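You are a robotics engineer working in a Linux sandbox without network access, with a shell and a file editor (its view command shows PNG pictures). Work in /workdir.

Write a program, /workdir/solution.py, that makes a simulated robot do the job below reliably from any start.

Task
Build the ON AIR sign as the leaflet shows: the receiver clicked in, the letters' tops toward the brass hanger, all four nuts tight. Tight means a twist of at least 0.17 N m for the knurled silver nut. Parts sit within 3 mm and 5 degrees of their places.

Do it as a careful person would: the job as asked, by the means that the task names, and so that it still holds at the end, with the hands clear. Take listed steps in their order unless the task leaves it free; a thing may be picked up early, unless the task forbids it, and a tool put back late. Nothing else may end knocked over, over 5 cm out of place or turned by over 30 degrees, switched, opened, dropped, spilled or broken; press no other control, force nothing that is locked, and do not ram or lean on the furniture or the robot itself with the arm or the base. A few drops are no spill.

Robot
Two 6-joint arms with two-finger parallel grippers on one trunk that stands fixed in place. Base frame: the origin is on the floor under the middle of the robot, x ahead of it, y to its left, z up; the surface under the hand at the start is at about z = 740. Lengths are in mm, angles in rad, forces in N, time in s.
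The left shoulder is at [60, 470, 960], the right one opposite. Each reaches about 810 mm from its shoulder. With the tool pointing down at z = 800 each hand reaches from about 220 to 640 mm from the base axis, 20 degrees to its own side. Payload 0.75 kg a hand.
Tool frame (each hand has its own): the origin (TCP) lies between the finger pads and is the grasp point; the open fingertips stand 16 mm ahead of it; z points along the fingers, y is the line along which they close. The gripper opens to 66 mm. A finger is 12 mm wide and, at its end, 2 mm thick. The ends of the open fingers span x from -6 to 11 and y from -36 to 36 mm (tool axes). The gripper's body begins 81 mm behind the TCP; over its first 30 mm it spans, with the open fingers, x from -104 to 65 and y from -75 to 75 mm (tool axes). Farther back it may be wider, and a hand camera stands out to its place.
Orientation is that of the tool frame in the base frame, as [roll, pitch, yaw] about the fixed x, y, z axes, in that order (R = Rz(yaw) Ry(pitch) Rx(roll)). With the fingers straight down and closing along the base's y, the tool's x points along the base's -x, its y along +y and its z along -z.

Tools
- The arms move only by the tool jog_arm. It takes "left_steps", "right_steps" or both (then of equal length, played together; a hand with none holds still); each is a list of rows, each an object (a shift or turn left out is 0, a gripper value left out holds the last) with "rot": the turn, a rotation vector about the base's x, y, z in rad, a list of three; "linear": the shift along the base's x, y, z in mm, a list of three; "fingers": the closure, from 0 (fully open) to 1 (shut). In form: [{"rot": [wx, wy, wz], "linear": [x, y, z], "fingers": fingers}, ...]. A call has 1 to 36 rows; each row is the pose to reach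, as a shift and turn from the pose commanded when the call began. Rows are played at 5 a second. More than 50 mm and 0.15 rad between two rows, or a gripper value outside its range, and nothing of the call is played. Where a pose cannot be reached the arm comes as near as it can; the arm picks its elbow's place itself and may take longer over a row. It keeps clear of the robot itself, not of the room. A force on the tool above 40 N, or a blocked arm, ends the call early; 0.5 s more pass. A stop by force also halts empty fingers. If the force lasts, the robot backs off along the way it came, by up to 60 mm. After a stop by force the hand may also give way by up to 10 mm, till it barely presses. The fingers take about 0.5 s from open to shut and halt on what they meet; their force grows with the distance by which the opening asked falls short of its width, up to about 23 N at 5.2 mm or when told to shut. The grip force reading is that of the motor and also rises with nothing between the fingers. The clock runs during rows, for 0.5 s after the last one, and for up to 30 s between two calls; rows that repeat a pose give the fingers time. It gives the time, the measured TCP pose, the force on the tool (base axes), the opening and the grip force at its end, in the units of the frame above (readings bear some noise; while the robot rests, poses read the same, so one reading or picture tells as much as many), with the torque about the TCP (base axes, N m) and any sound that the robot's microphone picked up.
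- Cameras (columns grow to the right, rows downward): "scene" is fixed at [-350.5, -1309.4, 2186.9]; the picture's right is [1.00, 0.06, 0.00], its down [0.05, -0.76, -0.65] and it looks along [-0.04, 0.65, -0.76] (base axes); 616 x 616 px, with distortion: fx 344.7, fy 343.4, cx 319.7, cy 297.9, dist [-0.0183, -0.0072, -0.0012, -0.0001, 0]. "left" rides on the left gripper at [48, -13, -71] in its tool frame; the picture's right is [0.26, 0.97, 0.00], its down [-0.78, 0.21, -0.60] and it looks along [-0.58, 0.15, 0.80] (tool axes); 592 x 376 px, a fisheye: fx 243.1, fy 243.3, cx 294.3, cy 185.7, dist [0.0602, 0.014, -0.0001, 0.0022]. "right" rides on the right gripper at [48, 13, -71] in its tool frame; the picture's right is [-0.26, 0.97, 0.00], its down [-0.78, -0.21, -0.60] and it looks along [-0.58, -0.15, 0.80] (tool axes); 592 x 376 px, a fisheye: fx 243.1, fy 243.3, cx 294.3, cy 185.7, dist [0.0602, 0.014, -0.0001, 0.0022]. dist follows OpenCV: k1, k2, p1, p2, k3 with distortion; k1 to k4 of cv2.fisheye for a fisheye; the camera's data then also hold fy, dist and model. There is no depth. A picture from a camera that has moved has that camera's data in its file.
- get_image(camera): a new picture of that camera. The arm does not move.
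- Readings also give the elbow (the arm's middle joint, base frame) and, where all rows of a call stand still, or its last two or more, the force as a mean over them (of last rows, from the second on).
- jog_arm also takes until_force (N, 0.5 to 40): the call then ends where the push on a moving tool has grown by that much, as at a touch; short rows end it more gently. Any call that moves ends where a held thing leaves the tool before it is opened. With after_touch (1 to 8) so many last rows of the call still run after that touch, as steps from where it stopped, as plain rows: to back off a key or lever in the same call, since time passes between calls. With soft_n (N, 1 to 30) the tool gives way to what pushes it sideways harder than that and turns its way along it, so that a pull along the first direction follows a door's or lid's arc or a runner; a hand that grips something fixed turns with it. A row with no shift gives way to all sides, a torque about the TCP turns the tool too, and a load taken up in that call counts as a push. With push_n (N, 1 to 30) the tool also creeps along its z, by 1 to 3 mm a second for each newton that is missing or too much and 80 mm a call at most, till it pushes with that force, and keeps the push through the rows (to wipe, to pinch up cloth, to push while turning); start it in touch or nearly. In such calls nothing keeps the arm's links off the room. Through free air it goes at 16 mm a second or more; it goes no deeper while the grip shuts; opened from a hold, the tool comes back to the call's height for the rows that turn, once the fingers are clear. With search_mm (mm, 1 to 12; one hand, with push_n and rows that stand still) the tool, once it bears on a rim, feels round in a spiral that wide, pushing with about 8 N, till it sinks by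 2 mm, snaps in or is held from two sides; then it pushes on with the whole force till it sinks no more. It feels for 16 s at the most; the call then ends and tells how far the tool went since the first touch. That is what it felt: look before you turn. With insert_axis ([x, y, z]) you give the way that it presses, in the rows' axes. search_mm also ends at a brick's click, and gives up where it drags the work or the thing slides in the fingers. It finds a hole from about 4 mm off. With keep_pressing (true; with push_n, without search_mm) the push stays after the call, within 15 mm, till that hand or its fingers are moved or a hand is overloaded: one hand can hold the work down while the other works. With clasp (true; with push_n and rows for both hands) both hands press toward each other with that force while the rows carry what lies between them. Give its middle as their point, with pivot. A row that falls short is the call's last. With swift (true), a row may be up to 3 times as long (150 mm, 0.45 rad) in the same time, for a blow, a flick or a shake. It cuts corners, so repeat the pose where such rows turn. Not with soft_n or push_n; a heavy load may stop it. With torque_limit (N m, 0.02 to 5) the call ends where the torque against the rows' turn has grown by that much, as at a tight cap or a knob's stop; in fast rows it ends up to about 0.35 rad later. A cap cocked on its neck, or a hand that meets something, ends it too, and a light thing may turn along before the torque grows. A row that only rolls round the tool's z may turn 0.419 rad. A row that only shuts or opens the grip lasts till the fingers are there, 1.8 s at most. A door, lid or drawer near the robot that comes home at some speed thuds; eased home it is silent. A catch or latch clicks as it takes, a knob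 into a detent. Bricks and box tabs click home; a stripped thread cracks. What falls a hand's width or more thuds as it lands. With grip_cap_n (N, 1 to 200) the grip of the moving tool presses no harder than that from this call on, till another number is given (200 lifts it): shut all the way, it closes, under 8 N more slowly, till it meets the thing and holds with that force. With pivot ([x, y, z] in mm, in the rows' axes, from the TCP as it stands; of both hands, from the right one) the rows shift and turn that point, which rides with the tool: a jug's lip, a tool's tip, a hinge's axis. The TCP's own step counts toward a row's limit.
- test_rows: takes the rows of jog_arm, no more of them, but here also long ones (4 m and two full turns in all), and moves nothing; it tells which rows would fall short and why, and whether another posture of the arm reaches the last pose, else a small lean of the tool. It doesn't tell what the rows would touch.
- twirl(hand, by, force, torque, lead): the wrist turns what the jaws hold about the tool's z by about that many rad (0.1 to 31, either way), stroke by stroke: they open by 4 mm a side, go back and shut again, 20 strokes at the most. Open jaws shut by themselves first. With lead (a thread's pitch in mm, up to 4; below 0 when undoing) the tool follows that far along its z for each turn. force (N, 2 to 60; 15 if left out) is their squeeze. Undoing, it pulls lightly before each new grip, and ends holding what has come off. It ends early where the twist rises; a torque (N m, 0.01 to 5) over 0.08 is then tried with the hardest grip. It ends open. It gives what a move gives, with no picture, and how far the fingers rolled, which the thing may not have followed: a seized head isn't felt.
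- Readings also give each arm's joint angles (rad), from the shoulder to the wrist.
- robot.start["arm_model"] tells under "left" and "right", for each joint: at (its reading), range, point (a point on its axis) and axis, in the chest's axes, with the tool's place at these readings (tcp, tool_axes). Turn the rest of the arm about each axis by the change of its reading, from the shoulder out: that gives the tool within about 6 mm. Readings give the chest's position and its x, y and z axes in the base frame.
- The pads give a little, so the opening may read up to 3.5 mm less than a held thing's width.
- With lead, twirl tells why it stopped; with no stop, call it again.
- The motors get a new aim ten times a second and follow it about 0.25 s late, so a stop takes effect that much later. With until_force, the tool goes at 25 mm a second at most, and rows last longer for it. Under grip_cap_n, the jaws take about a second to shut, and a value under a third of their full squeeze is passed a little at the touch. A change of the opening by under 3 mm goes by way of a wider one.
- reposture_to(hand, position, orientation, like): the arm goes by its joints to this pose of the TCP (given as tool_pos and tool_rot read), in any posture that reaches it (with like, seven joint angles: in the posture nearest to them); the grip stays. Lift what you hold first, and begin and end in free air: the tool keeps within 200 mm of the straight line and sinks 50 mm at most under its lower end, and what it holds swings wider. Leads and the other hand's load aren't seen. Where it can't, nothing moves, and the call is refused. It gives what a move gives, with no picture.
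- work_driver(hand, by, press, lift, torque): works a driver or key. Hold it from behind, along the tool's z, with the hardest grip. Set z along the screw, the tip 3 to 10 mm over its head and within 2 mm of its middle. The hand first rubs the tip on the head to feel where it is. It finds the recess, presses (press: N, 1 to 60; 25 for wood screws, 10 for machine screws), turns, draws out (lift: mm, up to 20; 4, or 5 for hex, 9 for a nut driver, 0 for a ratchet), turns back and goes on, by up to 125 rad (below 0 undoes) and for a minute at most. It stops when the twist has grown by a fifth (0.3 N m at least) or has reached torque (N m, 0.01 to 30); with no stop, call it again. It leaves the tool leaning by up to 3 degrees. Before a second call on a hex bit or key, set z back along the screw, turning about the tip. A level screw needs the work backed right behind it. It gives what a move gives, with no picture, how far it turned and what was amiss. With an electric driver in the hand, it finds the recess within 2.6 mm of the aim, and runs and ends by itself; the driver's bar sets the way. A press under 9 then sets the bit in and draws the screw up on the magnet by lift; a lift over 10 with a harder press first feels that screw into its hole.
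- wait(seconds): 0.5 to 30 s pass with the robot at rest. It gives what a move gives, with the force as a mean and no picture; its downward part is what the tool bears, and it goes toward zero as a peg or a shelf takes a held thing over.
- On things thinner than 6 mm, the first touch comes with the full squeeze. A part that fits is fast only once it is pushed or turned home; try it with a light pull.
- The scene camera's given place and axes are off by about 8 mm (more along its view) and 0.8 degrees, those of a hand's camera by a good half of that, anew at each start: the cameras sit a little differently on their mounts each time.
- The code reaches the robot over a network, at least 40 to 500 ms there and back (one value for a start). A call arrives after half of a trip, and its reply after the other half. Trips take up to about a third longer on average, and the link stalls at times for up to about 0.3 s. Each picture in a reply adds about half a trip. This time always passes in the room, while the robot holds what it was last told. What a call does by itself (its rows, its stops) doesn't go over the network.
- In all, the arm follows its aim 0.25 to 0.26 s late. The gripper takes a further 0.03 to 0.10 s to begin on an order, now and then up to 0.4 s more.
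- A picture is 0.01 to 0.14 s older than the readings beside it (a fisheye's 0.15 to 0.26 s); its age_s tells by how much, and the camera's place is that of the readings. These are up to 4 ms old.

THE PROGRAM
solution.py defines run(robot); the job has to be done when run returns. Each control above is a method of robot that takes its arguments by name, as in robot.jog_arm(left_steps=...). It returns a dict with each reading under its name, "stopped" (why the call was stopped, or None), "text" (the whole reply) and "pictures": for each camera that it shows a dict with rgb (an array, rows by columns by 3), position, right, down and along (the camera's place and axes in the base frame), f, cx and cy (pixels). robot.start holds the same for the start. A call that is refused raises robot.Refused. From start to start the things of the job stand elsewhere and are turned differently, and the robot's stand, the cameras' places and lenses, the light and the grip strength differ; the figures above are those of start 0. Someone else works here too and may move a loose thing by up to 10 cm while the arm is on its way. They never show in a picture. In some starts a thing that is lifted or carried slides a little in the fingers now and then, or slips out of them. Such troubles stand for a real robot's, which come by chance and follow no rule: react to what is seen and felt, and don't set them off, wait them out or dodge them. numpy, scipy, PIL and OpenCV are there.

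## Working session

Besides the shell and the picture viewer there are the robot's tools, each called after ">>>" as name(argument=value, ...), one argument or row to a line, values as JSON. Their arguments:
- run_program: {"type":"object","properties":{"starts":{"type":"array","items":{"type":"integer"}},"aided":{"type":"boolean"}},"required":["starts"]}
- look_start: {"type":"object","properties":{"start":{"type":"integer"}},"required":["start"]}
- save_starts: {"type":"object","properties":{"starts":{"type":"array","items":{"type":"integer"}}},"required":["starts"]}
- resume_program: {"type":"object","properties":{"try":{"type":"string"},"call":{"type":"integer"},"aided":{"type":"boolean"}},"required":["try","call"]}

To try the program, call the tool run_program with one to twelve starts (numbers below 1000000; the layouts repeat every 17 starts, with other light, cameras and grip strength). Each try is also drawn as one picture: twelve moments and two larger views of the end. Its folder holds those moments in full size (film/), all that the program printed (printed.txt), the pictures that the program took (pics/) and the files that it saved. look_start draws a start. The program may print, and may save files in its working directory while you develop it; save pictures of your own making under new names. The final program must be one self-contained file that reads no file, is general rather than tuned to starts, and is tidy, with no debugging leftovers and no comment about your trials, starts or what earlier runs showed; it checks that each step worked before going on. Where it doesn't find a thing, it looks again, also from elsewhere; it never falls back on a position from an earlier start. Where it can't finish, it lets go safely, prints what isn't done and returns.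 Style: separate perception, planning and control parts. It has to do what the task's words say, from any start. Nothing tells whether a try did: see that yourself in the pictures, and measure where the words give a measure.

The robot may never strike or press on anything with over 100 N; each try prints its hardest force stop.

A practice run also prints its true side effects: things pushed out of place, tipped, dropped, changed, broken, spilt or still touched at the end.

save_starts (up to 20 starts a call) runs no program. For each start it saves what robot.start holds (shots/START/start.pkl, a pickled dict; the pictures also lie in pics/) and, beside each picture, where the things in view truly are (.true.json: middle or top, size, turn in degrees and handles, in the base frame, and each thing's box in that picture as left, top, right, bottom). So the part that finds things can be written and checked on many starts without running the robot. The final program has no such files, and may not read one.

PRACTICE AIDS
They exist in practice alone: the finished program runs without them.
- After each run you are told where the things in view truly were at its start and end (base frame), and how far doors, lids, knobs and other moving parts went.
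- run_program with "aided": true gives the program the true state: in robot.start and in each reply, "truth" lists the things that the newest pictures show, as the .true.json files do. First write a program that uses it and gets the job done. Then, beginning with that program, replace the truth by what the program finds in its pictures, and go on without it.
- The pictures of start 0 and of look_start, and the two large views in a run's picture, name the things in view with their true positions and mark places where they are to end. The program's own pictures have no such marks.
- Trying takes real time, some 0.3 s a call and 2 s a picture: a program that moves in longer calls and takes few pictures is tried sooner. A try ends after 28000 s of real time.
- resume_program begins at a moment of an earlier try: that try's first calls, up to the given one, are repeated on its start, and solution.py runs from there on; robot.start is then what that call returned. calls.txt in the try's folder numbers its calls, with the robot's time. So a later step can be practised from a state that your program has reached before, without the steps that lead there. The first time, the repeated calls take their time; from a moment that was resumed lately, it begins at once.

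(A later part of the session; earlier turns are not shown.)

```bash
cd /workdir && cat src/a_geometry.py src/b_kit.py
```

```text
"""Builds the ON AIR sign.

Parts of this file: geometry and the kit's measures, perception, planning, control, the job.
Lengths are in mm, angles in rad. A pose is a 4 x 4 matrix; a step is six numbers, a shift and
a rotation vector in the pose's own axes.
"""
import functools
import itertools
from dataclasses import dataclass, field

import cv2
import numpy as np
from scipy.spatial.transform import Rotation

# =====================================================================================
# Geometry
# =====================================================================================

HANDS = ("left", "right")
UP = np.array([0.0, 0.0, 1.0])
norm = np.linalg.norm


def rot(vector):
    return cv2.Rodrigues(np.array(vector, float))[0]


def rotvec(matrix):
    return Rotation.from_matrix(matrix).as_rotvec()


def rot_x(angle):
    return rot([angle, 0, 0])


def rot_y(angle):
    return rot([0, angle, 0])


def rot_z(angle):
    return rot([0, 0, angle])


def pose(position=(0, 0, 0), axes=None):
    result = np.eye(4)
    result[:3, 3] = position
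    if axes is not None:
        result[:3, :3] = axes
    return result


def level_pose(xy, z, yaw=0.0):
    return pose([xy[0], xy[1], z], rot_z(yaw))


def inverse(a):
    return pose(-a[:3, :3].T @ a[:3, 3], a[:3, :3].T)


def stepped(a, step):
    return a @ pose(step[:3], rot(step[3:]))


def step_between(a, b):
    change = inverse(a) @ b
    return np.r_[change[:3, 3], rotvec(change[:3, :3])]


def raised(a, height):
    return pose([0, 0, height]) @ a


def blend(a, b, share):
    return stepped(a, share * step_between(a, b))


def carry(a, points):
    return np.asarray(points, float) @ a[:3, :3].T + a[:3, 3]


def adjoint(a):
    """Turns a step in the axes of `a` into the same motion in the axes that `a` is given in."""
    axes = a[:3, :3]
    return np.block([[axes, np.cross(a[:3, 3], axes.T).T], [np.zeros((3, 3)), axes]])


def yaw_of(a):
    return float(np.arctan2(a[1, 0], a[0, 0]))


def lean_of(a):
    return float(np.arccos(np.clip(abs(a[2, 2]), 0, 1)))


def wrapped(angle, period=2 * np.pi):
    return (angle + period / 2) % period - period / 2


def spread(shift, height, lean, yaw):
    """Covariance of a step, from its standard deviations."""
    return np.diag(np.square([shift, shift, height, lean, lean, yaw]))


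class Kinematics:
    """One arm as its motors see it: joint angles to the tool's pose and back."""

    UPPER_ARM, FOREARM, HAND = np.array([60.0, 0.0, 300.0]), 300.0, 199.7
    TOOL_AXES = np.array([[0.0, 0, 1], [0, 1, 0], [-1, 0, 0]])
    LOW = np.array([-3.0, -1.75, 0.45, -3.0, -1.75, -2.95])
    HIGH = np.array([3.0, 1.18, 3.0, 3.0, 2.12, 2.95])

    def __init__(self, hand):
        self.sign = -1 if hand == "left" else 1
        self.shoulder = np.array([60.0, -470.0 * self.sign, 960.0])

    def forward(self, q):
        axes = rot_z(self.sign * q[0]) @ rot_y(q[1])
        elbow = self.shoulder + axes @ self.UPPER_ARM
        axes = axes @ rot_y(q[2] - np.pi / 2)
        wrist = elbow + self.FOREARM * axes[:, 0]
        axes = axes @ rot_x(self.sign * q[3]) @ rot_y(q[4]) @ rot_x(self.sign * q[5])
        return pose(wrist + self.HAND * axes[:, 0], axes @ self.TOOL_AXES)

    def backward(self, tool):
        """Joint angles with the elbow up, or None where the wrist is out of reach."""
        wrist = tool[:3, 3] - self.HAND * tool[:3, 2] - self.shoulder
        far, upper, fore = norm(wrist), norm(self.UPPER_ARM), self.FOREARM
        if not 50 < far < upper + fore:
            return None
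        heading = np.arctan2(wrist[1], wrist[0])
        kink = np.arctan2(self.UPPER_ARM[0], self.UPPER_ARM[2])
        rise = np.arcsin(wrist[2] / far) + np.arccos((upper**2 + far**2 - fore**2) / (2 * upper * far))
        shoulder = np.pi / 2 - kink - rise
        elbow = np.pi + kink - np.arccos((upper**2 + fore**2 - far**2) / (2 * upper * fore))
        rest = (rot_z(heading) @ rot_y(shoulder + elbow - np.pi / 2)).T @ tool[:3, :3] @ self.TOOL_AXES.T
        return np.array([self.sign * heading, shoulder, elbow,
                         self.sign * np.arctan2(rest[1, 0], -rest[2, 0]),
                         np.arccos(np.clip(rest[0, 0], -1, 1)),
                         self.sign * np.arctan2(rest[0, 1], rest[0, 2])])

    def slopes(self, q, point):
        """How a point on the tool shifts, and the tool turns about the vertical, with each joint."""
        here = self.forward(q)
        moved = [self.forward(q + 1e-5 * unit) for unit in np.eye(6)]
        return np.array([np.r_[carry(there, point) - carry(here, point), rotvec(there[:3, :3] @ here[:3, :3].T)[2]]
                         for there in moved]).T / 1e-5

    def allows(self, q):
        return q is not None and bool(np.all(q > self.LOW) and np.all(q < self.HIGH)) \
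            and q[4] > 0.3 and abs(q[3]) < 1.5


def tool_pose(position, yaw=0.0, lean=0.0):
    """Fingers down with the camera looking along `yaw`, then leaning that way by `lean`."""
    return pose(position, rot_z(yaw) @ rot_y(-lean) @ np.diag([-1.0, 1.0, -1.0]))


# =====================================================================================
# The kit. A thing's own frame has its origin in the middle of its top face; the board's
# +y points to the hanger, the plate's +y to the tops of the letters.
# =====================================================================================

TABLE, TABLE_EDGE = 740.0, 200.0
PANEL = (100.0, 75.0)
WINDOW = (72.0, 47.0)
SHEET = 5.0
STUDS = np.array([[84.0, 59.0], [-84.0, 59.0], [-84.0, -59.0], [84.0, -59.0]])
STUD_RADIUS, STUD_HEIGHT = 3.0, 55.0
SOCKET_AT, SOCKET_OUTER, SOCKET_INNER, SOCKET_HEIGHT = (0.0, -18.0), (25.6, 15.6), (22.8, 12.8), 6.0
RECEIVER = (22.0, 12.0)
HEIGHT = {"board": 14.0, "receiver": 17.0, "long": 25.0, "short": 14.0, "nut": 14.0, "frame": SHEET, "plate": SHEET}
RADIUS = {"long": 9.5, "short": 9.3, "nut": 12.5, "receiver": 25.0}
FACE_RADIUS = {"long": 9.55, "short": 8.7, "nut": 11.75}
BORE = {"long": 3.4, "short": 3.4, "frame": 3.5}
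ROUND = ("long", "short", "nut")
NAMES = {"board": "back board", "receiver": "receiver", "long": "long silver spacer", "frame": "gold frame",
         "short": "short black spacer", "plate": "lettered plate", "nut": "knurled nut"}
# The height of each part's top face over the board's, once it is in its place.
SEAT = {"receiver": 17.0, "long": 25.0, "frame": 30.0, "short": 44.0, "plate": 49.0, "nut": 63.0}

LETTER_RADIUS, LETTER_AXIS, LETTER_FOOT = 2.8, 10.0, 3.0
LETTER_STROKES = [(-42.9, 22.9, -42.9, 42.0), (-10.9, 22.9, -10.9, 42.0), (-35.3, 50.0, -17.3, 50.0),
                  (11.0, 4.9, 11.0, 53.0), (43.1, 4.9, 43.1, 53.0), (18.6, 48.9, 35.6, 8.8),
                  (-59.6, -51.8, -44.2, -7.4), (-22.1, -52.4, -37.3, -8.1), (-48.3, -38.8, -31.3, -38.8),
                  (0.0, -52.1, 0.0, -5.1), (24.0, -52.1, 24.0, -5.1), (28.8, -7.9, 41.8, -7.9),
                  (28.8, -30.0, 41.8, -29.6), (40.3, -36.6, 53.1, -51.9)]
LETTER_BOWS = [(-26.9, 24.7, 16.6, 200, 340), (42.0, -18.9, 10.7, -80, 80)]

# The fingers in tool axes, as (x, distance outward from half the opening, z).
FINGERTIP = 16.35
FINGER_HULLS = [
    [(-1.1, 0, 16.3), (9, 0, 16.3), (-0.5, 2, 16.3), (9, 2, 16.3), (-26.5, 7.3, -54), (20, 5.8, -40),
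     (20, 27, -40), (-20, 27, -50), (20, 7.6, -58), (-24, 7.8, -59)],
    [(19, 5.8, -38), (19, 27, -38), (25, 6.5, -45), (25, 28, -45), (28.5, 7, -53), (28.5, 29, -53),
     (26, 8, -61), (26, 30, -61), (10, 7, -55), (10, 28, -55)],
    [(-26, 7.3, -55), (23, 7.5, -58), (23, 31, -58), (-26, 30, -55), (-20, 8, -70), (23, 8, -72),
     (23, 32, -72), (-20, 30, -70)]]
OPEN = 66.0


def letter_spine(pitch=2.5):
    """Points along the middle of the letters, and the direction of the stroke at each."""
    points, along = [], []
    for stroke in LETTER_STROKES:
        a, b = np.array(stroke[:2]), np.array(stroke[2:])
        count = int(norm(b - a) / pitch)
        points.append(a + (np.arange(count)[:, None] + 0.5) / count * (b - a))
        along.append(np.tile((b - a) / norm(b - a), (count, 1)))
    for x, y, radius, first, last in LETTER_BOWS:
        angle = np.radians(np.linspace(first, last, int(35 / pitch)))
        points.append(np.c_[x + radius * np.cos(angle), y + radius * np.sin(angle)])
        along.append(np.c_[-np.sin(angle), np.cos(angle)])
    return np.vstack(points), np.vstack(along)
```

```bash
cd /workdir && cat src/c_edges.py src/d_calib.py
```

```text
# =====================================================================================
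# Perception: pictures and outlines
# =====================================================================================

class Lens:
    """The fisheye of a hand camera."""

    def __init__(self, picture):
        self.focal = np.array([picture["f"], picture["fy"]], float)
        self.centre = np.array([picture["cx"], picture["cy"]], float)
        self.k = np.array(picture["dist"], float)
        self.size = picture["rgb"].shape[:2]

    def project(self, points):
        off = np.hypot(points[..., 0], points[..., 1]) + 1e-9
        angle = np.arctan2(off, points[..., 2])
        a2, k = angle * angle, self.k
        scale = angle * (1 + a2 * (k[0] + a2 * (k[1] + a2 * (k[2] + a2 * k[3])))) / off
        return points[..., :2] * scale[..., None] * self.focal + self.centre

    def blind(self, mount, gap):
        """The pixels that show no scene: the picture's rim and the fingers."""
        fingers = np.zeros(self.size, np.uint8)
        share = np.linspace(0, 1, 7)[:, None, None, None]
        for side, hull in itertools.product((-1, 1), FINGER_HULLS):
            corners = np.array(hull, float)
            corners[:, 1] = side * (corners[:, 1] + gap / 2)
            corners = carry(inverse(mount), corners)
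            lines = np.round(self.project(corners[:, None] * share + corners[None] * (1 - share))).astype(np.int32)
            for k, j, i in itertools.combinations(range(len(hull)), 3):
                cv2.fillPoly(fingers, [np.vstack([lines[:, i, j], lines[:, k, i], lines[:, j, k]])], 1)
        return np.maximum(self.rim(), cv2.dilate(fingers, cv2.getStructuringElement(cv2.MORPH_ELLIPSE, (7, 7))))

    def rim(self):
        rows, columns = np.indices(self.size)
        rim = (np.hypot(columns - self.centre[0], rows - self.centre[1]) > 293).astype(np.uint8)
        rim[:4] = rim[-4:] = rim[:, :4] = rim[:, -4:] = 1
        return rim


def sample(image, pixels):
    grid = pixels.reshape(-1, pixels.shape[-2], 2).astype(np.float32)
    values = cv2.remap(image, grid[..., 0], grid[..., 1], cv2.INTER_LINEAR, borderMode=cv2.BORDER_REPLICATE)
    return values.reshape(pixels.shape[:-1] + image.shape[2:])


@dataclass(eq=False)
class View:
    """A hand camera's picture, with the arm's state when it was taken."""
    hand: str
    q: np.ndarray
    gap: float
    lens: Lens
    image: np.ndarray
    blind: np.ndarray = None
    wood: np.ndarray = None
    learnt: bool = False

    def shows(self, pixels):
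        return sample(self.blind, pixels) == 0


# An outline has one row for each point on an edge: its place, the edge's direction, the
# direction out of the thing, and the way the colour changes going out (0: any way).
ANY, BRIGHTER, DARKER = np.zeros(3), np.full(3, 1 / 3), np.full(3, -1 / 3)
TO_WOOD, FROM_RED, FROM_SILVER = np.array([[0.5, 0.35, 0.15], [-0.55, 0.45, 0.3], [0.25, -0.25, -0.9]])


def edge_rows(points, along, outward, colour):
    return np.hstack([np.broadcast_to(part, points.shape) for part in (points, along, outward, colour)])


def edge_line(a, b, outward, colour, count):
    a, b = np.array(a, float), np.array(b, float)
    return edge_rows(a + (np.arange(count)[:, None] + 0.5) / count * (b - a), (b - a) / norm(b - a), outward, colour)


def edge_rectangle(half, z, colour, pitch, corner, centre=(0, 0), hollow=False):
    sides = []
    for axis, sign in itertools.product((0, 1), (-1, 1)):
        out, run = sign * np.eye(3)[axis], (half[1 - axis] - corner) * np.eye(3)[1 - axis]
        middle = np.r_[centre, z] + out * half[axis]
        sides.append(edge_line(middle - run, middle + run, -out if hollow else out, colour, int(2 * norm(run) / pitch)))
    return np.vstack(sides)


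def edge_circle(centre, radius, colour, count, hollow=False):
    angle = np.arange(count) * 2 * np.pi / count
    out = np.c_[np.cos(angle), np.sin(angle), 0 * angle]
    return edge_rows(centre + radius * out, np.cross(UP, out), -out if hollow else out, colour)


def edge_flanks(centre, radius, low, high, eye, colour, count):
    """The two sides of an upright cylinder."""
    towards = eye[:2] - centre
    far = max(norm(towards), 1e-6)
    if far < 4 * radius:
        return np.zeros((0, 12))
    towards, cosine = towards / far, radius / far
    across = np.sqrt(1 - cosine**2) * np.array([-towards[1], towards[0]])
    outs = [cosine * towards + sign * across for sign in (-1, 1)]
    return np.vstack([edge_line(np.r_[centre + radius * out, low], np.r_[centre + radius * out, high],
                                np.r_[out, 0], colour, count) for out in outs])


def lifted(edges, height):
    return edges + height * np.eye(12)[2]


def facing(edges, eye):
    sight = eye - edges[:, :3]
    return (sight * edges[:, 6:9]).sum(1) / norm(sight, axis=1)


def silhouette(top, depth, eye, least=0.03):
    """Of a slab: its top edges on the far side, its bottom edges on the near side."""
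    face = facing(top, eye)
    bottom = top[face > least].copy()
    bottom[:, 2] -= depth
    bottom[:, 8] = -1
    return np.vstack([top[face <= 0.03], bottom])


def frame_covers(points, eye, frame):
    """Which of the points a frame with this pose hides from the eye."""
    points, eye = carry(inverse(frame), points), carry(inverse(frame), eye)
    covered = np.zeros(len(points), bool)
    for z in (0, -SHEET):
        at = np.abs(eye + (points - eye) * ((z - eye[2]) / (points[:, 2] - eye[2]))[:, None])[:, :2]
        covered |= np.all(at < np.add(PANEL, 2), axis=1) & np.any(at > np.subtract(WINDOW, 2), axis=1)
    return covered & (points[:, 2] < -SHEET)


def finger_outline(eye, gap):
    edges = []
    for side in (-1, 1):
        def at(x, out, z):
            return np.array([x, side * (gap / 2 + out), z])
        inner_face_seen = gap / 2 - side * eye[1]
        if inner_face_seen > 8:
            edges.append(edge_line(at(-2.54, 0.45, 11.1), at(-25.19, 6.86, -50), [-1, -0.3 * side, 0], BRIGHTER, 30))
        if inner_face_seen > 12:
            edges.append(edge_line(at(0.4, 0.04, FINGERTIP), at(6.5, 0.04, FINGERTIP), UP, BRIGHTER, 8))
        edges.append(edge_line(at(9.69, 3.96, 11.4), at(16.12, 18.41, -21), [0.3, side, 0.3], BRIGHTER, 24))
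    return np.vstack(edges)


def stud_outline(eye, stud, low=0.0):
    tip = edge_circle(np.r_[stud, STUD_HEIGHT], 2.2, ANY, 12)
    flanks = edge_flanks(stud, STUD_RADIUS, low + 4, STUD_HEIGHT - 3, eye, ANY, max(0, int((48 - low) / 4)))
    return np.vstack([tip[facing(tip, eye) < -0.2], flanks])


def board_outline(eye, receiver_in=False):
    edges = [silhouette(edge_rectangle(PANEL, 0, TO_WOOD, 5, 9), 11.5, eye),
             silhouette(edge_rectangle(SOCKET_OUTER, SOCKET_HEIGHT, DARKER, 3, 2, SOCKET_AT), SOCKET_HEIGHT, eye)]
    if receiver_in:
        edges[1] = edges[1][facing(edges[1], eye) > -0.1]
        top = edge_rectangle(RECEIVER, SEAT["receiver"], DARKER, 3, 2, SOCKET_AT)
        edges.append(top[facing(top, eye) < -0.35])
    else:
        inner = edge_rectangle(SOCKET_INNER, SOCKET_HEIGHT, DARKER, 3, 4, SOCKET_AT, hollow=True)
        edges.append(silhouette(inner, SOCKET_HEIGHT, eye))
    return np.vstack(edges)


def frame_outline(eye):
    rims = [edge_rectangle(PANEL, 0, ANY, 5, 9), edge_rectangle((71.8, 46.7), 0, ANY, 5, 3, hollow=True)]
    return np.vstack([silhouette(rim, SHEET, eye, 0.3) for rim in rims])


def bare_frame_outline(eye):
    holes = [edge_circle(np.r_[stud, 0], BORE["frame"], DARKER, 12, hollow=True) for stud in STUDS]
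    return np.vstack([frame_outline(eye)] + holes)


SPINE, SPINE_ALONG = letter_spine()


def plate_outline(eye):
    """The letters, which are walls with a rounded top."""
    edges = []
    for sign in (-1, 1):
        out = sign * np.c_[SPINE_ALONG[:, 1], -SPINE_ALONG[:, 0]]
        aside, above = ((eye[:2] - SPINE) * out).sum(1), eye[2] - LETTER_AXIS
        angle = np.arctan2(above, aside) - np.arccos(np.minimum(1, LETTER_RADIUS / np.hypot(aside, above)))
        near = aside > LETTER_RADIUS
        points = np.c_[SPINE + out * LETTER_RADIUS * np.where(near, 1, np.cos(angle))[:, None],
                       np.where(near, LETTER_FOOT, LETTER_AXIS + LETTER_RADIUS * np.sin(angle))]
        edges.append(edge_rows(points, np.c_[SPINE_ALONG, 0 * angle],
                               np.c_[out * np.cos(angle)[:, None], np.sin(angle)], FROM_RED))
    return np.vstack(edges)


def receiver_outline(eye):
    return edge_rectangle(RECEIVER, 0, FROM_SILVER, 2, 2)


def round_outline(eye, kind):
    radius, origin = FACE_RADIUS[kind], np.zeros(3)
    rim = edge_circle(origin, radius, TO_WOOD if kind == "short" else FROM_SILVER, 36)
    if kind == "short":
        edges = [silhouette(rim, HEIGHT[kind], eye), edge_flanks(origin[:2], radius, -12, -2, eye, TO_WOOD, 5)]
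    else:
        edges = [rim]
    if kind != "nut":
        edges.append(edge_circle(origin, BORE[kind], DARKER, 14, hollow=True))
    return np.vstack(edges)


def held_round_outline(eye, kind):
    """Between the fingers a part's faces mirror all sorts of things, so any change of colour counts."""
    top, origin = edge_circle(np.zeros(3), FACE_RADIUS[kind], ANY, 36), np.zeros(2)
    foot = lifted(edge_circle(np.zeros(3), FACE_RADIUS[kind], ANY, 24), -HEIGHT[kind])
    edges = [top, foot[facing(foot, eye) > 0.1], edge_flanks(origin, RADIUS[kind], 2 - HEIGHT[kind], -3, eye, ANY, 6)]
    if kind != "nut":
        edges.append(edge_circle(np.zeros(3), BORE[kind], ANY, 14, hollow=True))
    return np.vstack(edges)


OUTLINES = {"board": board_outline, "frame": bare_frame_outline, "plate": plate_outline, "receiver": receiver_outline,
            **{kind: functools.partial(round_outline, kind=kind) for kind in ROUND}}


# =====================================================================================
# Perception: fitting outlines to pictures
# =====================================================================================

@dataclass
class Fit:
    """A thing's pose, how firmly the picture fixes it, and how much of its outline agrees."""
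    pose: np.ndarray
    firmness: np.ndarray
    agreeing: int
    shown: int

    @property
    def share(self):
        return self.agreeing / max(self.shown, 1)


def projected(view, seen, edges):
    """Pixels, outward normals and tangents of the edges of a thing with the pose `seen` in the camera."""
    points = carry(seen, edges[:, :3])
    pixels = view.lens.project(points)
    along = view.lens.project(points + 0.1 * edges[:, 3:6] @ seen[:3, :3].T) - pixels
    along /= norm(along, axis=1, keepdims=True) + 1e-12
    out = view.lens.project(points + 0.1 * edges[:, 6:9] @ seen[:3, :3].T) - pixels
    normal = np.c_[along[:, 1], -along[:, 0]]
    return pixels, normal * np.where((normal * out).sum(1) < 0, -1, 1)[:, None], along


def contrast(change, colour):
    return np.where(np.any(colour != 0, axis=-1), (change * colour).sum(-1), norm(change, axis=-1) / 1.732)


def find_edges(view, seen, edges, reach):
    """Looks across each edge for the nearest strong change of colour."""
    pixels, normal, along = projected(view, seen, edges)
    shown = view.shows(pixels)
    if not shown.any():
        return None
    edges, pixels, normal, along = edges[shown], pixels[shown], normal[shown], along[shown]
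    offsets = np.arange(-reach - 1, reach + 1.01, 0.5)
    strip = pixels[:, None] + offsets[:, None] * normal[:, None]
    colours = sum(sample(view.image, strip + k * along[:, None]) for k in (-1, 0, 1)) / 3
    score, offsets = contrast(colours[:, 2:] - colours[:, :-2], edges[:, None, 9:]), offsets[1:-1]
    peak = (score[:, 1:-1] >= score[:, :-2]) & (score[:, 1:-1] > score[:, 2:]) & view.shows(strip[:, 2:-2])
    merit = peak * np.sqrt(np.maximum(score[:, 1:-1], 0)) * np.exp(-0.5 * (offsets[1:-1] / reach) ** 2)
    best, rows = merit.argmax(1) + 1, np.arange(len(edges))
    before, top, after = score[rows, best - 1], score[rows, best], score[rows, best + 1]
    offset = offsets[best] + 0.25 * (before - after) / np.minimum(before - 2 * top + after, -1e-6)
    weight = np.where((merit.max(1) > 0) & (top > 2.5), np.minimum(top / 12, 1), 0)
    return edges[:, :3], pixels + np.clip(offset, -reach, reach)[:, None] * normal, normal, weight


def fit_outline(shots, guess, doubt, reaches):
    """Fits one pose to the shots, each (view, camera pose, outline). `doubt` is the guess's covariance."""
    thing, prior = guess, np.linalg.inv(doubt)
    firmness, agreeing, shown = np.zeros((6, 6)), 0, 0
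    for reach in reaches:
        found = [(view, inverse(camera), find_edges(view, inverse(camera) @ thing,
                                                    outline(carry(inverse(thing), camera[:3, 3])), reach))
                 for view, camera, outline in shots]
        for turn in range(4):
            tolerance = max(0.4, reach / (3 + 1.5 * turn))
            firmness, pull, agreeing, shown = np.zeros((6, 6)), np.zeros(6), 0, 0
            for view, to_camera, edges in found:
                if edges is None:
                    continue
                points, targets, normal, weight = edges
                pixels = view.lens.project(carry(to_camera @ thing, points + 0.01 * np.eye(4, 3, -1)[:, None]))
                miss = ((targets - pixels[0]) * normal).sum(1)
                slope = 100 * ((pixels[1:] - pixels[0]) * normal).sum(2).T
                slope = np.c_[slope, np.cross(points, slope)]
                trust = weight / (1 + (miss / tolerance) ** 2) ** 2 / tolerance**2
                firmness += slope.T @ (trust[:, None] * slope)
                pull += slope.T @ (trust * miss)
                agreeing += int(((weight > 0) & (np.abs(miss) < 0.8)).sum())
                shown += len(miss)
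            thing = stepped(thing, np.linalg.solve(firmness + prior, pull + prior @ step_between(thing, guess)))
    return Fit(thing, firmness, agreeing, shown)


def slide_outline(view, camera, outline, guess, span, turns=(0.0,)):
    """Slides and turns an outline in its own plane to where the picture's edges suit it best."""
    scale = norm(camera[:3, 3] - guess[:3, 3]) / view.lens.focal[0]
    pitch = max(1.2 * scale, span / 14)
    blur = max(1.0, 0.7 * pitch / scale)
    image = cv2.GaussianBlur(view.image, (0, 0), 0.6 * blur)
    ticks = np.arange(-np.ceil(span / pitch), np.ceil(span / pitch) + 1) * pitch
    shifts = np.array([(x, y, 0) for x in ticks for y in ticks if np.hypot(x, y) <= span + pitch])
    best = (-np.inf, guess)
    for turn in turns:
        thing = guess @ pose(axes=rot_z(turn))
        seen = inverse(camera) @ thing
        edges = outline(inverse(seen)[:3, 3])
        edges = edges[::len(edges) // 130 + 1]
        normal = projected(view, seen, edges)[1]
        pixels = view.lens.project(carry(seen, edges[:, :3] + shifts[:, None]))
        change = sample(image, pixels + blur * normal) - sample(image, pixels - blur * normal)
        shown = view.shows(pixels)
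        score = (np.tanh(contrast(change, edges[:, 9:]) / 30) * shown).sum(1) / (shown.sum(1) + 0.2 * len(edges))
        best = max(best, (score.max(), thing @ pose(shifts[score.argmax()])), key=lambda entry: entry[0])
    return best[1]


def fit_mount(views, nominal):
    """Where a camera sits on its gripper, from the outlines of the fingers in its pictures."""
    shots = [(View(v.hand, v.q, v.gap, v.lens, np.minimum(v.image, 110), v.lens.rim()), np.eye(4),
              functools.partial(finger_outline, gap=v.gap)) for v in views]
    about_camera = adjoint(nominal)
    doubt = about_camera @ spread(3, 3, 0.006, 0.006) @ about_camera.T
    starts = [np.zeros(3)] + [sign * 3 * np.eye(3)[axis] for axis in (0, 1) for sign in (-1, 1)]
    fits = [fit_outline(shots[:3], inverse(pose(start) @ nominal), doubt, (24, 14, 8, 4, 2)) for start in starts]
    rough = max(fits, key=lambda fit: fit.agreeing)
    fit = fit_outline(shots, rough.pose, doubt, (4, 2, 2))
    return inverse(fit.pose), fit.share


# =====================================================================================
# Perception: where the hands and the board truly are
# =====================================================================================

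class Calibration:
    """A Kalman filter over each arm's errors (joint offsets, shoulder pose) and the board's place."""

    ARM = {"left": slice(0, 12), "right": slice(12, 24)}
    BOARD = slice(24, 27)
    ARM_DOUBT = np.array([0.015, 0.02, 0.02, 0.04, 0.04, 0.04, 2, 2, 4, 0.004, 0.004, 0.002])
    PICTURE_NOISE = spread(0.7, 0.7, 0.004, 0.004)

    def __init__(self):
        self.kinematics = {hand: Kinematics(hand) for hand in HANDS}
        self.mount = {}
        self.state = np.zeros(27)
        self.covariance = np.diag(np.r_[self.ARM_DOUBT, self.ARM_DOUBT, 1, 1, 1] ** 2)

    def _stand(self, hand, state):
        shoulder = pose(self.kinematics[hand].shoulder)
        return stepped(shoulder, state[self.ARM[hand]][6:]) @ inverse(shoulder)

    def tool(self, hand, q, state=None):
        state = self.state if state is None else state
        return self._stand(hand, state) @ self.kinematics[hand].forward(q + state[self.ARM[hand]][:6])

    def joints(self, hand, tool):
        """The joint readings at which the tool truly has this pose, or None."""
        q = self.kinematics[hand].backward(inverse(self._stand(hand, self.state)) @ tool)
        return None if q is None else q - self.state[self.ARM[hand]][:6]

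    def camera(self, view, state=None):
        return self.tool(view.hand, view.q, state) @ self.mount[view.hand]

    def board(self, state=None):
        x, y, yaw = (self.state if state is None else state)[self.BOARD]
        return level_pose((x, y), TABLE + HEIGHT["board"], yaw)

    def loosen_board(self, shift, yaw):
        self.covariance[self.BOARD, self.BOARD] += np.diag(np.square([shift, shift, yaw]))

    def set_board(self, board, shift, yaw):
        self.state[self.BOARD] = board[0, 3], board[1, 3], yaw_of(board)
        self.covariance[self.BOARD, :] = self.covariance[:, self.BOARD] = 0
        self.loosen_board(shift, yaw)

    def _linearised(self, view, state):
        """The board in the view's camera, how that changes with the state, and the arm's own scatter."""
        def seen(at):
            return inverse(self.camera(view, at)) @ self.board(at)
        here, slope = seen(state), np.zeros((6, 27))
        for i in itertools.chain(range(27)[self.ARM[view.hand]], range(27)[self.BOARD]):
            slope[:, i] = step_between(here, seen(state + 1e-5 * np.eye(27)[i])) / 1e-5
        lever = adjoint(inverse(self.board(state)) @ self.tool(view.hand, view.q, state))
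        return here, slope, lever @ self.PICTURE_NOISE @ lever.T

    def board_doubt(self, view):
        _, slope, noise = self._linearised(view, self.state)
        return slope @ self.covariance @ slope.T + noise

    def learn(self, view, fit):
        """Takes in a fit of the board that was made with the present state."""
        seen = inverse(self.camera(view)) @ fit.pose
        fit_noise = np.linalg.inv(fit.firmness / 6 + np.linalg.inv(spread(30, 30, 0.3, 0.3)))
        state = self.state
        for _ in range(2):
            here, slope, noise = self._linearised(view, state)
            miss = step_between(here, seen) + slope @ (state - self.state)
            total = np.linalg.inv(slope @ self.covariance @ slope.T + noise + fit_noise)
            gain = self.covariance @ slope.T @ total
            state = self.state + gain @ miss
        self.state, self.covariance = state, self.covariance - gain @ slope @ self.covariance
        self.covariance = (self.covariance + self.covariance.T) / 2
        return float(miss @ total @ miss)
```

```bash
cd /workdir && cat src/e_find.py src/f_scene.py
```

```text
# =====================================================================================
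# Perception: finding things on the table
# =====================================================================================

BENCH = (160.0, -640.0), (800.0, 640.0)


class TopView:
    """A picture redrawn as seen from straight above, for things at one height."""

    def __init__(self, view, camera, z, pitch, area=BENCH):
        xs, ys = (np.arange(area[0][i], area[1][i], pitch) for i in (0, 1))
        self.points = np.stack(np.broadcast_arrays(xs[None], ys[:, None], z), -1)
        pixels = view.lens.project(carry(inverse(camera), self.points))
        sight = camera[:3, 3] - self.points
        far = norm(sight, axis=2)
        self.colour = sample(view.image, pixels)
        self.detail = view.shows(pixels) * sight[..., 2] / far * view.lens.focal[0] / far


def table_colour(view, camera):
    top = TopView(view, camera, TABLE, 8.0, ((220, -520), (680, 520)))
    colours = top.colour[top.detail > 0.3 * top.detail.max()] + 4
    red, green, blue = colours.T
    wood = colours[(red > 1.03 * green) & (red < 1.4 * green) & (red > 1.22 * blue) & (red < 2.1 * blue) & (red > 70)]
    return np.median(wood, axis=0) if len(wood) > 20 else np.array([200.0, 165.0, 120.0])


def tints(colour, wood):
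    """Against the table's colour: lightness, greyness (0 for wood, 1 for grey, below 0 for gold), redness."""
    red, green, blue = np.moveaxis((colour + 4) / wood, -1, 0)
    return (red + green) / 2, np.log(blue / red) / np.log(wood[0] / wood[2]), np.log(red / green) / 0.6


LOOKS_LIKE = {
    "board": lambda light, grey, red: np.clip(2 * grey - 0.4, 0, 1) * np.clip(4.5 - 4 * light, 0, 1),
    "frame": lambda light, grey, red: np.maximum(np.clip(-3 * grey - 0.6, 0, 1) * (red < 0.3), np.clip(8 * light - 9, 0, 1)),
    "plate": lambda light, grey, red: np.clip(2 * red - 0.6, 0, 1) * (light > 0.3),
    "receiver": lambda light, grey, red: np.clip(2 * grey - 0.4, 0, 1) * np.clip(4 * light - 3, 0, 1),
    "table": lambda light, grey, red: (np.abs(grey) < 0.4) * (np.abs(red) < 0.25) * (light > 0.45) * 1.0,
}


def mosaic(views, calibration, kind, z, pitch, area=BENCH):
    """How much each spot looks like this kind of thing (NaN where unseen), and the spots' places."""
    total, weight = 0.0, 0.0
    for view in views:
        top = TopView(view, calibration.camera(view), z, pitch, area)
        total = total + top.detail**3 * LOOKS_LIKE[kind](*tints(top.colour, view.wood))
        weight = weight + top.detail**3
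    return np.where(weight > 0.005, total / (weight + 1e-12), np.nan).astype(np.float32), top.points


def stencil(kind, yaw, pitch):
    """Weights that are positive on the thing and negative on what should lie bare around it."""
    reach = {"plate": 95, "receiver": 38}.get(kind, 145)
    ticks = np.arange(-(reach // pitch), reach // pitch + 1) * pitch
    local = np.stack(np.meshgrid(ticks, ticks), -1) @ rot_z(yaw)[:2, :2]

    def within(half, margin=0):
        return np.all(np.abs(local) < np.add(half, margin), axis=-1)

    if kind == "plate":
        on = np.min([norm(local - point, axis=-1) for point in SPINE[::2]], axis=0) < 4.5
        around = within((70, 62))
    elif kind == "receiver":
        on, around = within(RECEIVER), within(RECEIVER, 8)
    else:
        on, around = within(PANEL) & ~(within(WINDOW) & (kind == "frame")), within(PANEL, 14)
    around = around & ~on
    return (on / on.sum() - around / around.sum()).astype(np.float32)


def spot_flat_things(views, calibration, kind, z, count, area=BENCH):
    """The likeliest poses of a board, frame, plate or receiver, best first."""
    pitch = {"plate": 2.5, "receiver": 2.5}.get(kind, 4.0)
    likeness, points = mosaic(views, calibration, kind, z, pitch, area)
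    likeness = np.nan_to_num(likeness, nan=0.25)
    yaws = np.arange(0, 2 * np.pi if kind == "plate" else np.pi, 0.17 if kind == "receiver" else 0.085)
    scores = np.array([cv2.filter2D(likeness, -1, stencil(kind, yaw, pitch), borderType=cv2.BORDER_CONSTANT)
                       for yaw in yaws])
    best, poses = scores.max(0), []
    for _ in range(count):
        at = np.unravel_index(best.argmax(), best.shape)
        if best[at] < 0.15:
            break
        poses.append(level_pose(points[at], z, yaws[scores[:, at[0], at[1]].argmax()]))
        best[norm(points - points[at], axis=2) < (30 if kind == "receiver" else 60)] = 0
    return poses


def prospect(view, camera, outline, thing):
    """How well a view shows a thing: the share of its outline in sight, and that weighed by nearness."""
    seen = inverse(camera) @ thing
    eye = inverse(seen)[:3, 3]
    share = view.shows(view.lens.project(carry(seen, outline(eye)[:, :3]))).mean()
    return share, share * eye[2] / norm(eye) ** 2


def fit_board_anew(view, camera, guess):
    """The board from a rough guess, which may be a half turn out."""
    fits = []
    for flip in (0, np.pi):
        start = slide_outline(view, camera, board_outline, guess @ pose(axes=rot_z(flip)), 45, np.linspace(-0.12, 0.12, 7))
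        fits.append(fit_outline([(view, camera, board_outline)], start, spread(20, 20, 0.08, 0.1), (10, 7, 4, 2, 2)))
    return max(fits, key=lambda fit: fit.agreeing)


def calibrate_on_board(views, calibration):
    """Finds the board in these views and learns the arms' errors from it. Gives the views used, by hand."""
    used = {hand: 0 for hand in HANDS}
    for guess in spot_flat_things(views, calibration, "board", TABLE + HEIGHT["board"], 3):
        ranked = [(prospect(view, calibration.camera(view), board_outline, guess), view) for view in views]
        ranked = [view for (share, _), view in sorted(ranked, key=lambda entry: -entry[0][1]) if share > 0.45]
        for view in ranked[:3] + ranked:
            camera = calibration.camera(view)
            if view.learnt or norm(camera[:3, 3] - guess[:3, 3]) > 480:
                continue
            if sum(used.values()) == 0:
                fit = fit_board_anew(view, camera, guess)
            else:
                start = slide_outline(view, camera, board_outline, calibration.board(), 20 if used[view.hand] else 45,
                                      np.linspace(-0.08, 0.08, 5))
                doubt = 4 * calibration.board_doubt(view) + spread(3, 1, 0.005, 0.02)
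                fit = fit_outline([(view, camera, board_outline)], start, doubt, (8, 5, 3, 2, 2))
            trace("calib", view.hand, fit.shown, fit.share, step_between(calibration.board(), fit.pose))
            if fit.share > 0.68 and fit.agreeing > 70:
                if sum(used.values()) == 0:
                    calibration.set_board(fit.pose, 50, 0.3)
                trace("  chi", calibration.learn(view, fit))
                view.learnt = True
                used[view.hand] += 1
        if sum(used.values()):
            break
    return used


@dataclass(eq=False)
class Thing:
    kind: str
    pose: np.ndarray
    weight: float = 1.0

    @property
    def xy(self):
        return self.pose[:2, 3]


def round_scores(view, camera, kind, z, area):
    """How well each spot shows the top of such a part: contrast all round its rim, and a hole or none."""
    pitch, radius = 1.5, FACE_RADIUS[kind]
    top = TopView(view, camera, z, pitch, area)

    def logged(colour, channel):
        return cv2.GaussianBlur(np.log(colour[..., channel] + 12), (0, 0), 0.7)

    def ring(image, distance):
        turns = np.arange(12) * np.pi / 6
        return np.array([cv2.warpAffine(image, np.array([[1, 0, x], [0, 1, y]]), image.shape[::-1],
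                                        borderMode=cv2.BORDER_REPLICATE)
                         for x, y in distance / pitch * np.c_[np.cos(turns), np.sin(turns)]])

    shade = logged(top.colour, 0 if kind == "short" else 2)
    inside = ring(shade, radius - 2.8)
    hole = inside.mean(0) - shade
    if kind == "short":
        foot = logged(TopView(view, camera, z - HEIGHT[kind], pitch, area).colour, 0)
        rim = np.maximum(ring(shade, radius + 3), ring(foot, radius + 3)) - inside
        middle = 3 * hole + 0.1
    else:
        rim = inside - ring(shade, radius + 3)
        middle = hole if kind == "long" else 0.6 - 4 * np.abs(hole)
    seen = cv2.erode(top.detail.astype(np.float32), np.ones((int(1.6 * radius / pitch),) * 2, np.uint8)) > 0.4
    return np.minimum(np.sort(rim, axis=0)[1:6].mean(0), middle) * seen, top


def spot_round_parts(view, camera, area, kinds=ROUND, floor=TABLE):
    found = []
    for kind in kinds:
        z = floor + HEIGHT[kind]
        score, top = round_scores(view, camera, kind, z, area)
        peaks = (score > 0.11) & (score == cv2.dilate(score, np.ones((11, 11), np.uint8)))
        for at in zip(*np.nonzero(peaks)):
            fit = fit_outline([(view, camera, OUTLINES[kind])], pose(top.points[at]), spread(3, 1.5, 0.01, 0.01), (3, 2))
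            if fit.share > 0.6:
                found.append(Thing(kind, pose([*fit.pose[:2, 3], z]), min(score[at], 0.5) * fit.share * top.detail[at] ** 2))
    return found


def spot_receivers(view, calibration, area):
    camera, z, found = calibration.camera(view), TABLE + HEIGHT["receiver"], []
    for guess in spot_flat_things([view], calibration, "receiver", z, 3, area):
        start = slide_outline(view, camera, receiver_outline, guess, 6, np.linspace(-0.2, 0.2, 5))
        fit = fit_outline([(view, camera, receiver_outline)], start, spread(4, 1.5, 0.01, 0.15), (4, 2, 2))
        if fit.share > 0.7 and fit.shown > 45:
            nearness = view.lens.focal[0] * (camera[2, 3] - z) / norm(camera[:3, 3] - fit.pose[:3, 3]) ** 2
            found.append(Thing("receiver", level_pose(fit.pose[:2, 3], z, yaw_of(fit.pose)), 0.5 * fit.share * nearness**2))
    return found


def around(xy, reach):
    return np.subtract(xy, reach), np.add(xy, reach)


def spot_small_parts(views, calibration):
    """All small parts that these views show standing on the table, the surest first."""
    sightings = []
    for view in views:
        camera = calibration.camera(view)
        low, high = around(camera[:2, 3] + 60 * camera[:2, 2], 270)
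        area = np.maximum(low, (TABLE_EDGE - 10, -600)), np.minimum(high, (760, 600))
        sightings += spot_round_parts(view, camera, area) + spot_receivers(view, calibration, area)
    groups = []
    for sighting in sorted(sightings, key=lambda thing: -thing.weight):
        same = [g for g in groups if g[0].kind == sighting.kind and norm(g[0].xy - sighting.xy) < 12]
        if same:
            same[0].append(sighting)
        else:
            groups.append([sighting])
    parts = []
    for group in sorted(groups, key=lambda g: -sum(thing.weight for thing in g)):
        weights = [thing.weight for thing in group]
        xy = np.average([thing.xy for thing in group], axis=0, weights=weights)
        if all(norm(xy - part.xy) > 17 for part in parts):
            parts.append(Thing(group[0].kind, level_pose(xy, group[0].pose[2, 3], yaw_of(group[0].pose)), sum(weights)))
    return parts


def spot_panel(views, calibration, kind, area=BENCH):
    """The frame or the plate, wherever it lies, or None."""
    outline = OUTLINES[kind]
    for guess in spot_flat_things(views, calibration, kind, TABLE + (19 if kind == "frame" else 26), 3, area):
        guess = raised(guess, -LETTER_AXIS) if kind == "plate" else guess
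        ranked = sorted(views, key=lambda view: -prospect(view, calibration.camera(view), outline, guess)[1])
        for view in ranked[:3]:
            fit = refit_panel(view, calibration.camera(view), kind, guess, 15)
            if fit is not None:
                return Thing(kind, fit.pose)
    return None


def refit_panel(view, camera, kind, guess, span):
    start = slide_outline(view, camera, OUTLINES[kind], guess, span, np.linspace(-0.1, 0.1, 5))
    fit = fit_outline([(view, camera, OUTLINES[kind])], start, spread(6, 8, 0.1, 0.08), (6, 4, 3, 2, 2))
    trace("panel", kind, fit.shown, fit.share, fit.pose[:3, 3], lean_of(fit.pose))
    return fit if fit.share > 0.6 and fit.agreeing > 70 else None


# =====================================================================================
# Perception: the sign as built so far, and what the hands hold
# =====================================================================================

@dataclass
class Scene:
    """What lies where, and what has been fitted (as (kind, stud) pairs; the stud may be None)."""
    parts: list = field(default_factory=list)
    panels: dict = field(default_factory=dict)
    fitted: set = field(default_factory=set)
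    rests: list = field(default_factory=list)
    bare: np.ndarray = None
    clutter: np.ndarray = None

    def has(self, kind, stud=None):
        return (kind, stud) in self.fitted

    def stack_height(self, stud):
        return max([0.0] + [SEAT[kind] for kind, at in self.fitted if at in (stud, None) and kind != "receiver"])

    def loose(self, kind):
        return [part for part in self.parts if part.kind == kind]


def seat_pose(kind, stud=None):
    """A part's place on the board."""
    xy = SOCKET_AT if kind == "receiver" else (0, 0) if stud is None else STUDS[stud]
    return level_pose(xy, SEAT[kind])


def sign_outline(eye, scene, frame_over=None):
    """The board with what is on it. `frame_over` is the pose of a frame that is held above it."""
    edges = [board_outline(eye, scene.has("receiver"))]
    edges += [stud_outline(eye, STUDS[stud], scene.stack_height(stud)) for stud in range(4) if not scene.has("nut", stud)]
    edges = np.vstack(edges)
    frame = seat_pose("frame") if scene.has("frame") else frame_over
    if frame is not None:
        edges = edges[~frame_covers(edges[:, :3], eye, frame)]
    if scene.has("frame"):
        edges = np.vstack([edges, lifted(frame_outline(eye - SEAT["frame"] * UP), SEAT["frame"])])
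    return edges


def track_board(view, calibration, scene, frame_held=None):
    """The board as this view shows it, which also refines the calibration; None if it isn't near its place."""
    camera, guess = calibration.camera(view), calibration.board()
    over = None if frame_held is None else inverse(guess) @ calibration.tool(view.hand, view.q) @ frame_held
    outline = functools.partial(sign_outline, scene=scene, frame_over=over)
    doubt = 2 * calibration.board_doubt(view) + spread(1.5, 0.1, 0.001, 0.015)
    fit = fit_outline([(view, camera, outline)], guess, doubt, (5, 3, 2, 2))
    for span, turn in ((8, 0.06), (22, 0.2)):
        if fit.share < 0.72:
            start = slide_outline(view, camera, outline, guess, span, np.linspace(-turn, turn, 7))
            fit = max(fit, fit_outline([(view, camera, outline)], start, doubt, (5, 3, 2, 2)), key=lambda f: f.agreeing)
    change = step_between(guess, fit.pose)
    trace("board", view.hand, fit.shown, fit.share, change[:3], np.degrees(change[3:]))
    if fit.share < 0.5 or fit.agreeing < 30:
        return None
    seen = inverse(camera) @ fit.pose
    calibration.loosen_board(0.3 + max(0.0, norm(change[:2]) - 1), 0.003 + abs(change[5]))
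    calibration.learn(view, fit)
    return calibration.camera(view) @ seen


def refit_part(view, camera, part, span):
    """A small part near where it was last seen, or None."""
    outline = OUTLINES[part.kind]
    turns = np.linspace(-0.15, 0.15, 5) if part.kind == "receiver" else (0.0,)
    start = slide_outline(view, camera, outline, part.pose, span, turns)
    fit = fit_outline([(view, camera, outline)], start, spread(4, 1.0, 0.01, 0.1), (5, 3, 2))
    trace("part", part.kind, fit.shown, fit.share, step_between(part.pose, fit.pose)[:3])
    return fit.pose if fit.share > 0.55 and fit.agreeing > 15 else None


def measure_held(view, mount, kind, guess):
    """A held thing's pose in the tool's axes, or None where it isn't seen there."""
    outline = functools.partial(held_round_outline, kind=kind) if kind in ROUND else OUTLINES[kind]
    panel = kind in ("frame", "plate")
    shots = [(view, mount, outline)]
    if panel:
        fit = fit_outline(shots, guess, spread(3, 3, 0.05, 0.03), (12, 8, 5, 3, 2, 2))
    else:
        fit = fit_outline(shots, guess, spread(2, 0.7, 0.012, 0.03), (8, 5, 3, 2))
    if fit.share < 0.7:
        for tip in ((0, 0), (0.15, 0), (-0.15, 0), (0, 0.15), (0, -0.15)):
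            start = slide_outline(view, mount, outline, guess @ pose(axes=rot([*tip, 0])), 8)
            other = fit_outline(shots, start, spread(4, 4, 0.12, 0.08), (10, 6, 4, 2, 2))
            fit = other if other.agreeing > 1.15 * fit.agreeing else fit
    change = step_between(guess, fit.pose)
    trace("held", kind, fit.shown, fit.share, fit.pose[:3, 3], change[:3], np.degrees(change[3:]))
    return fit.pose if fit.share > 0.5 else None
```

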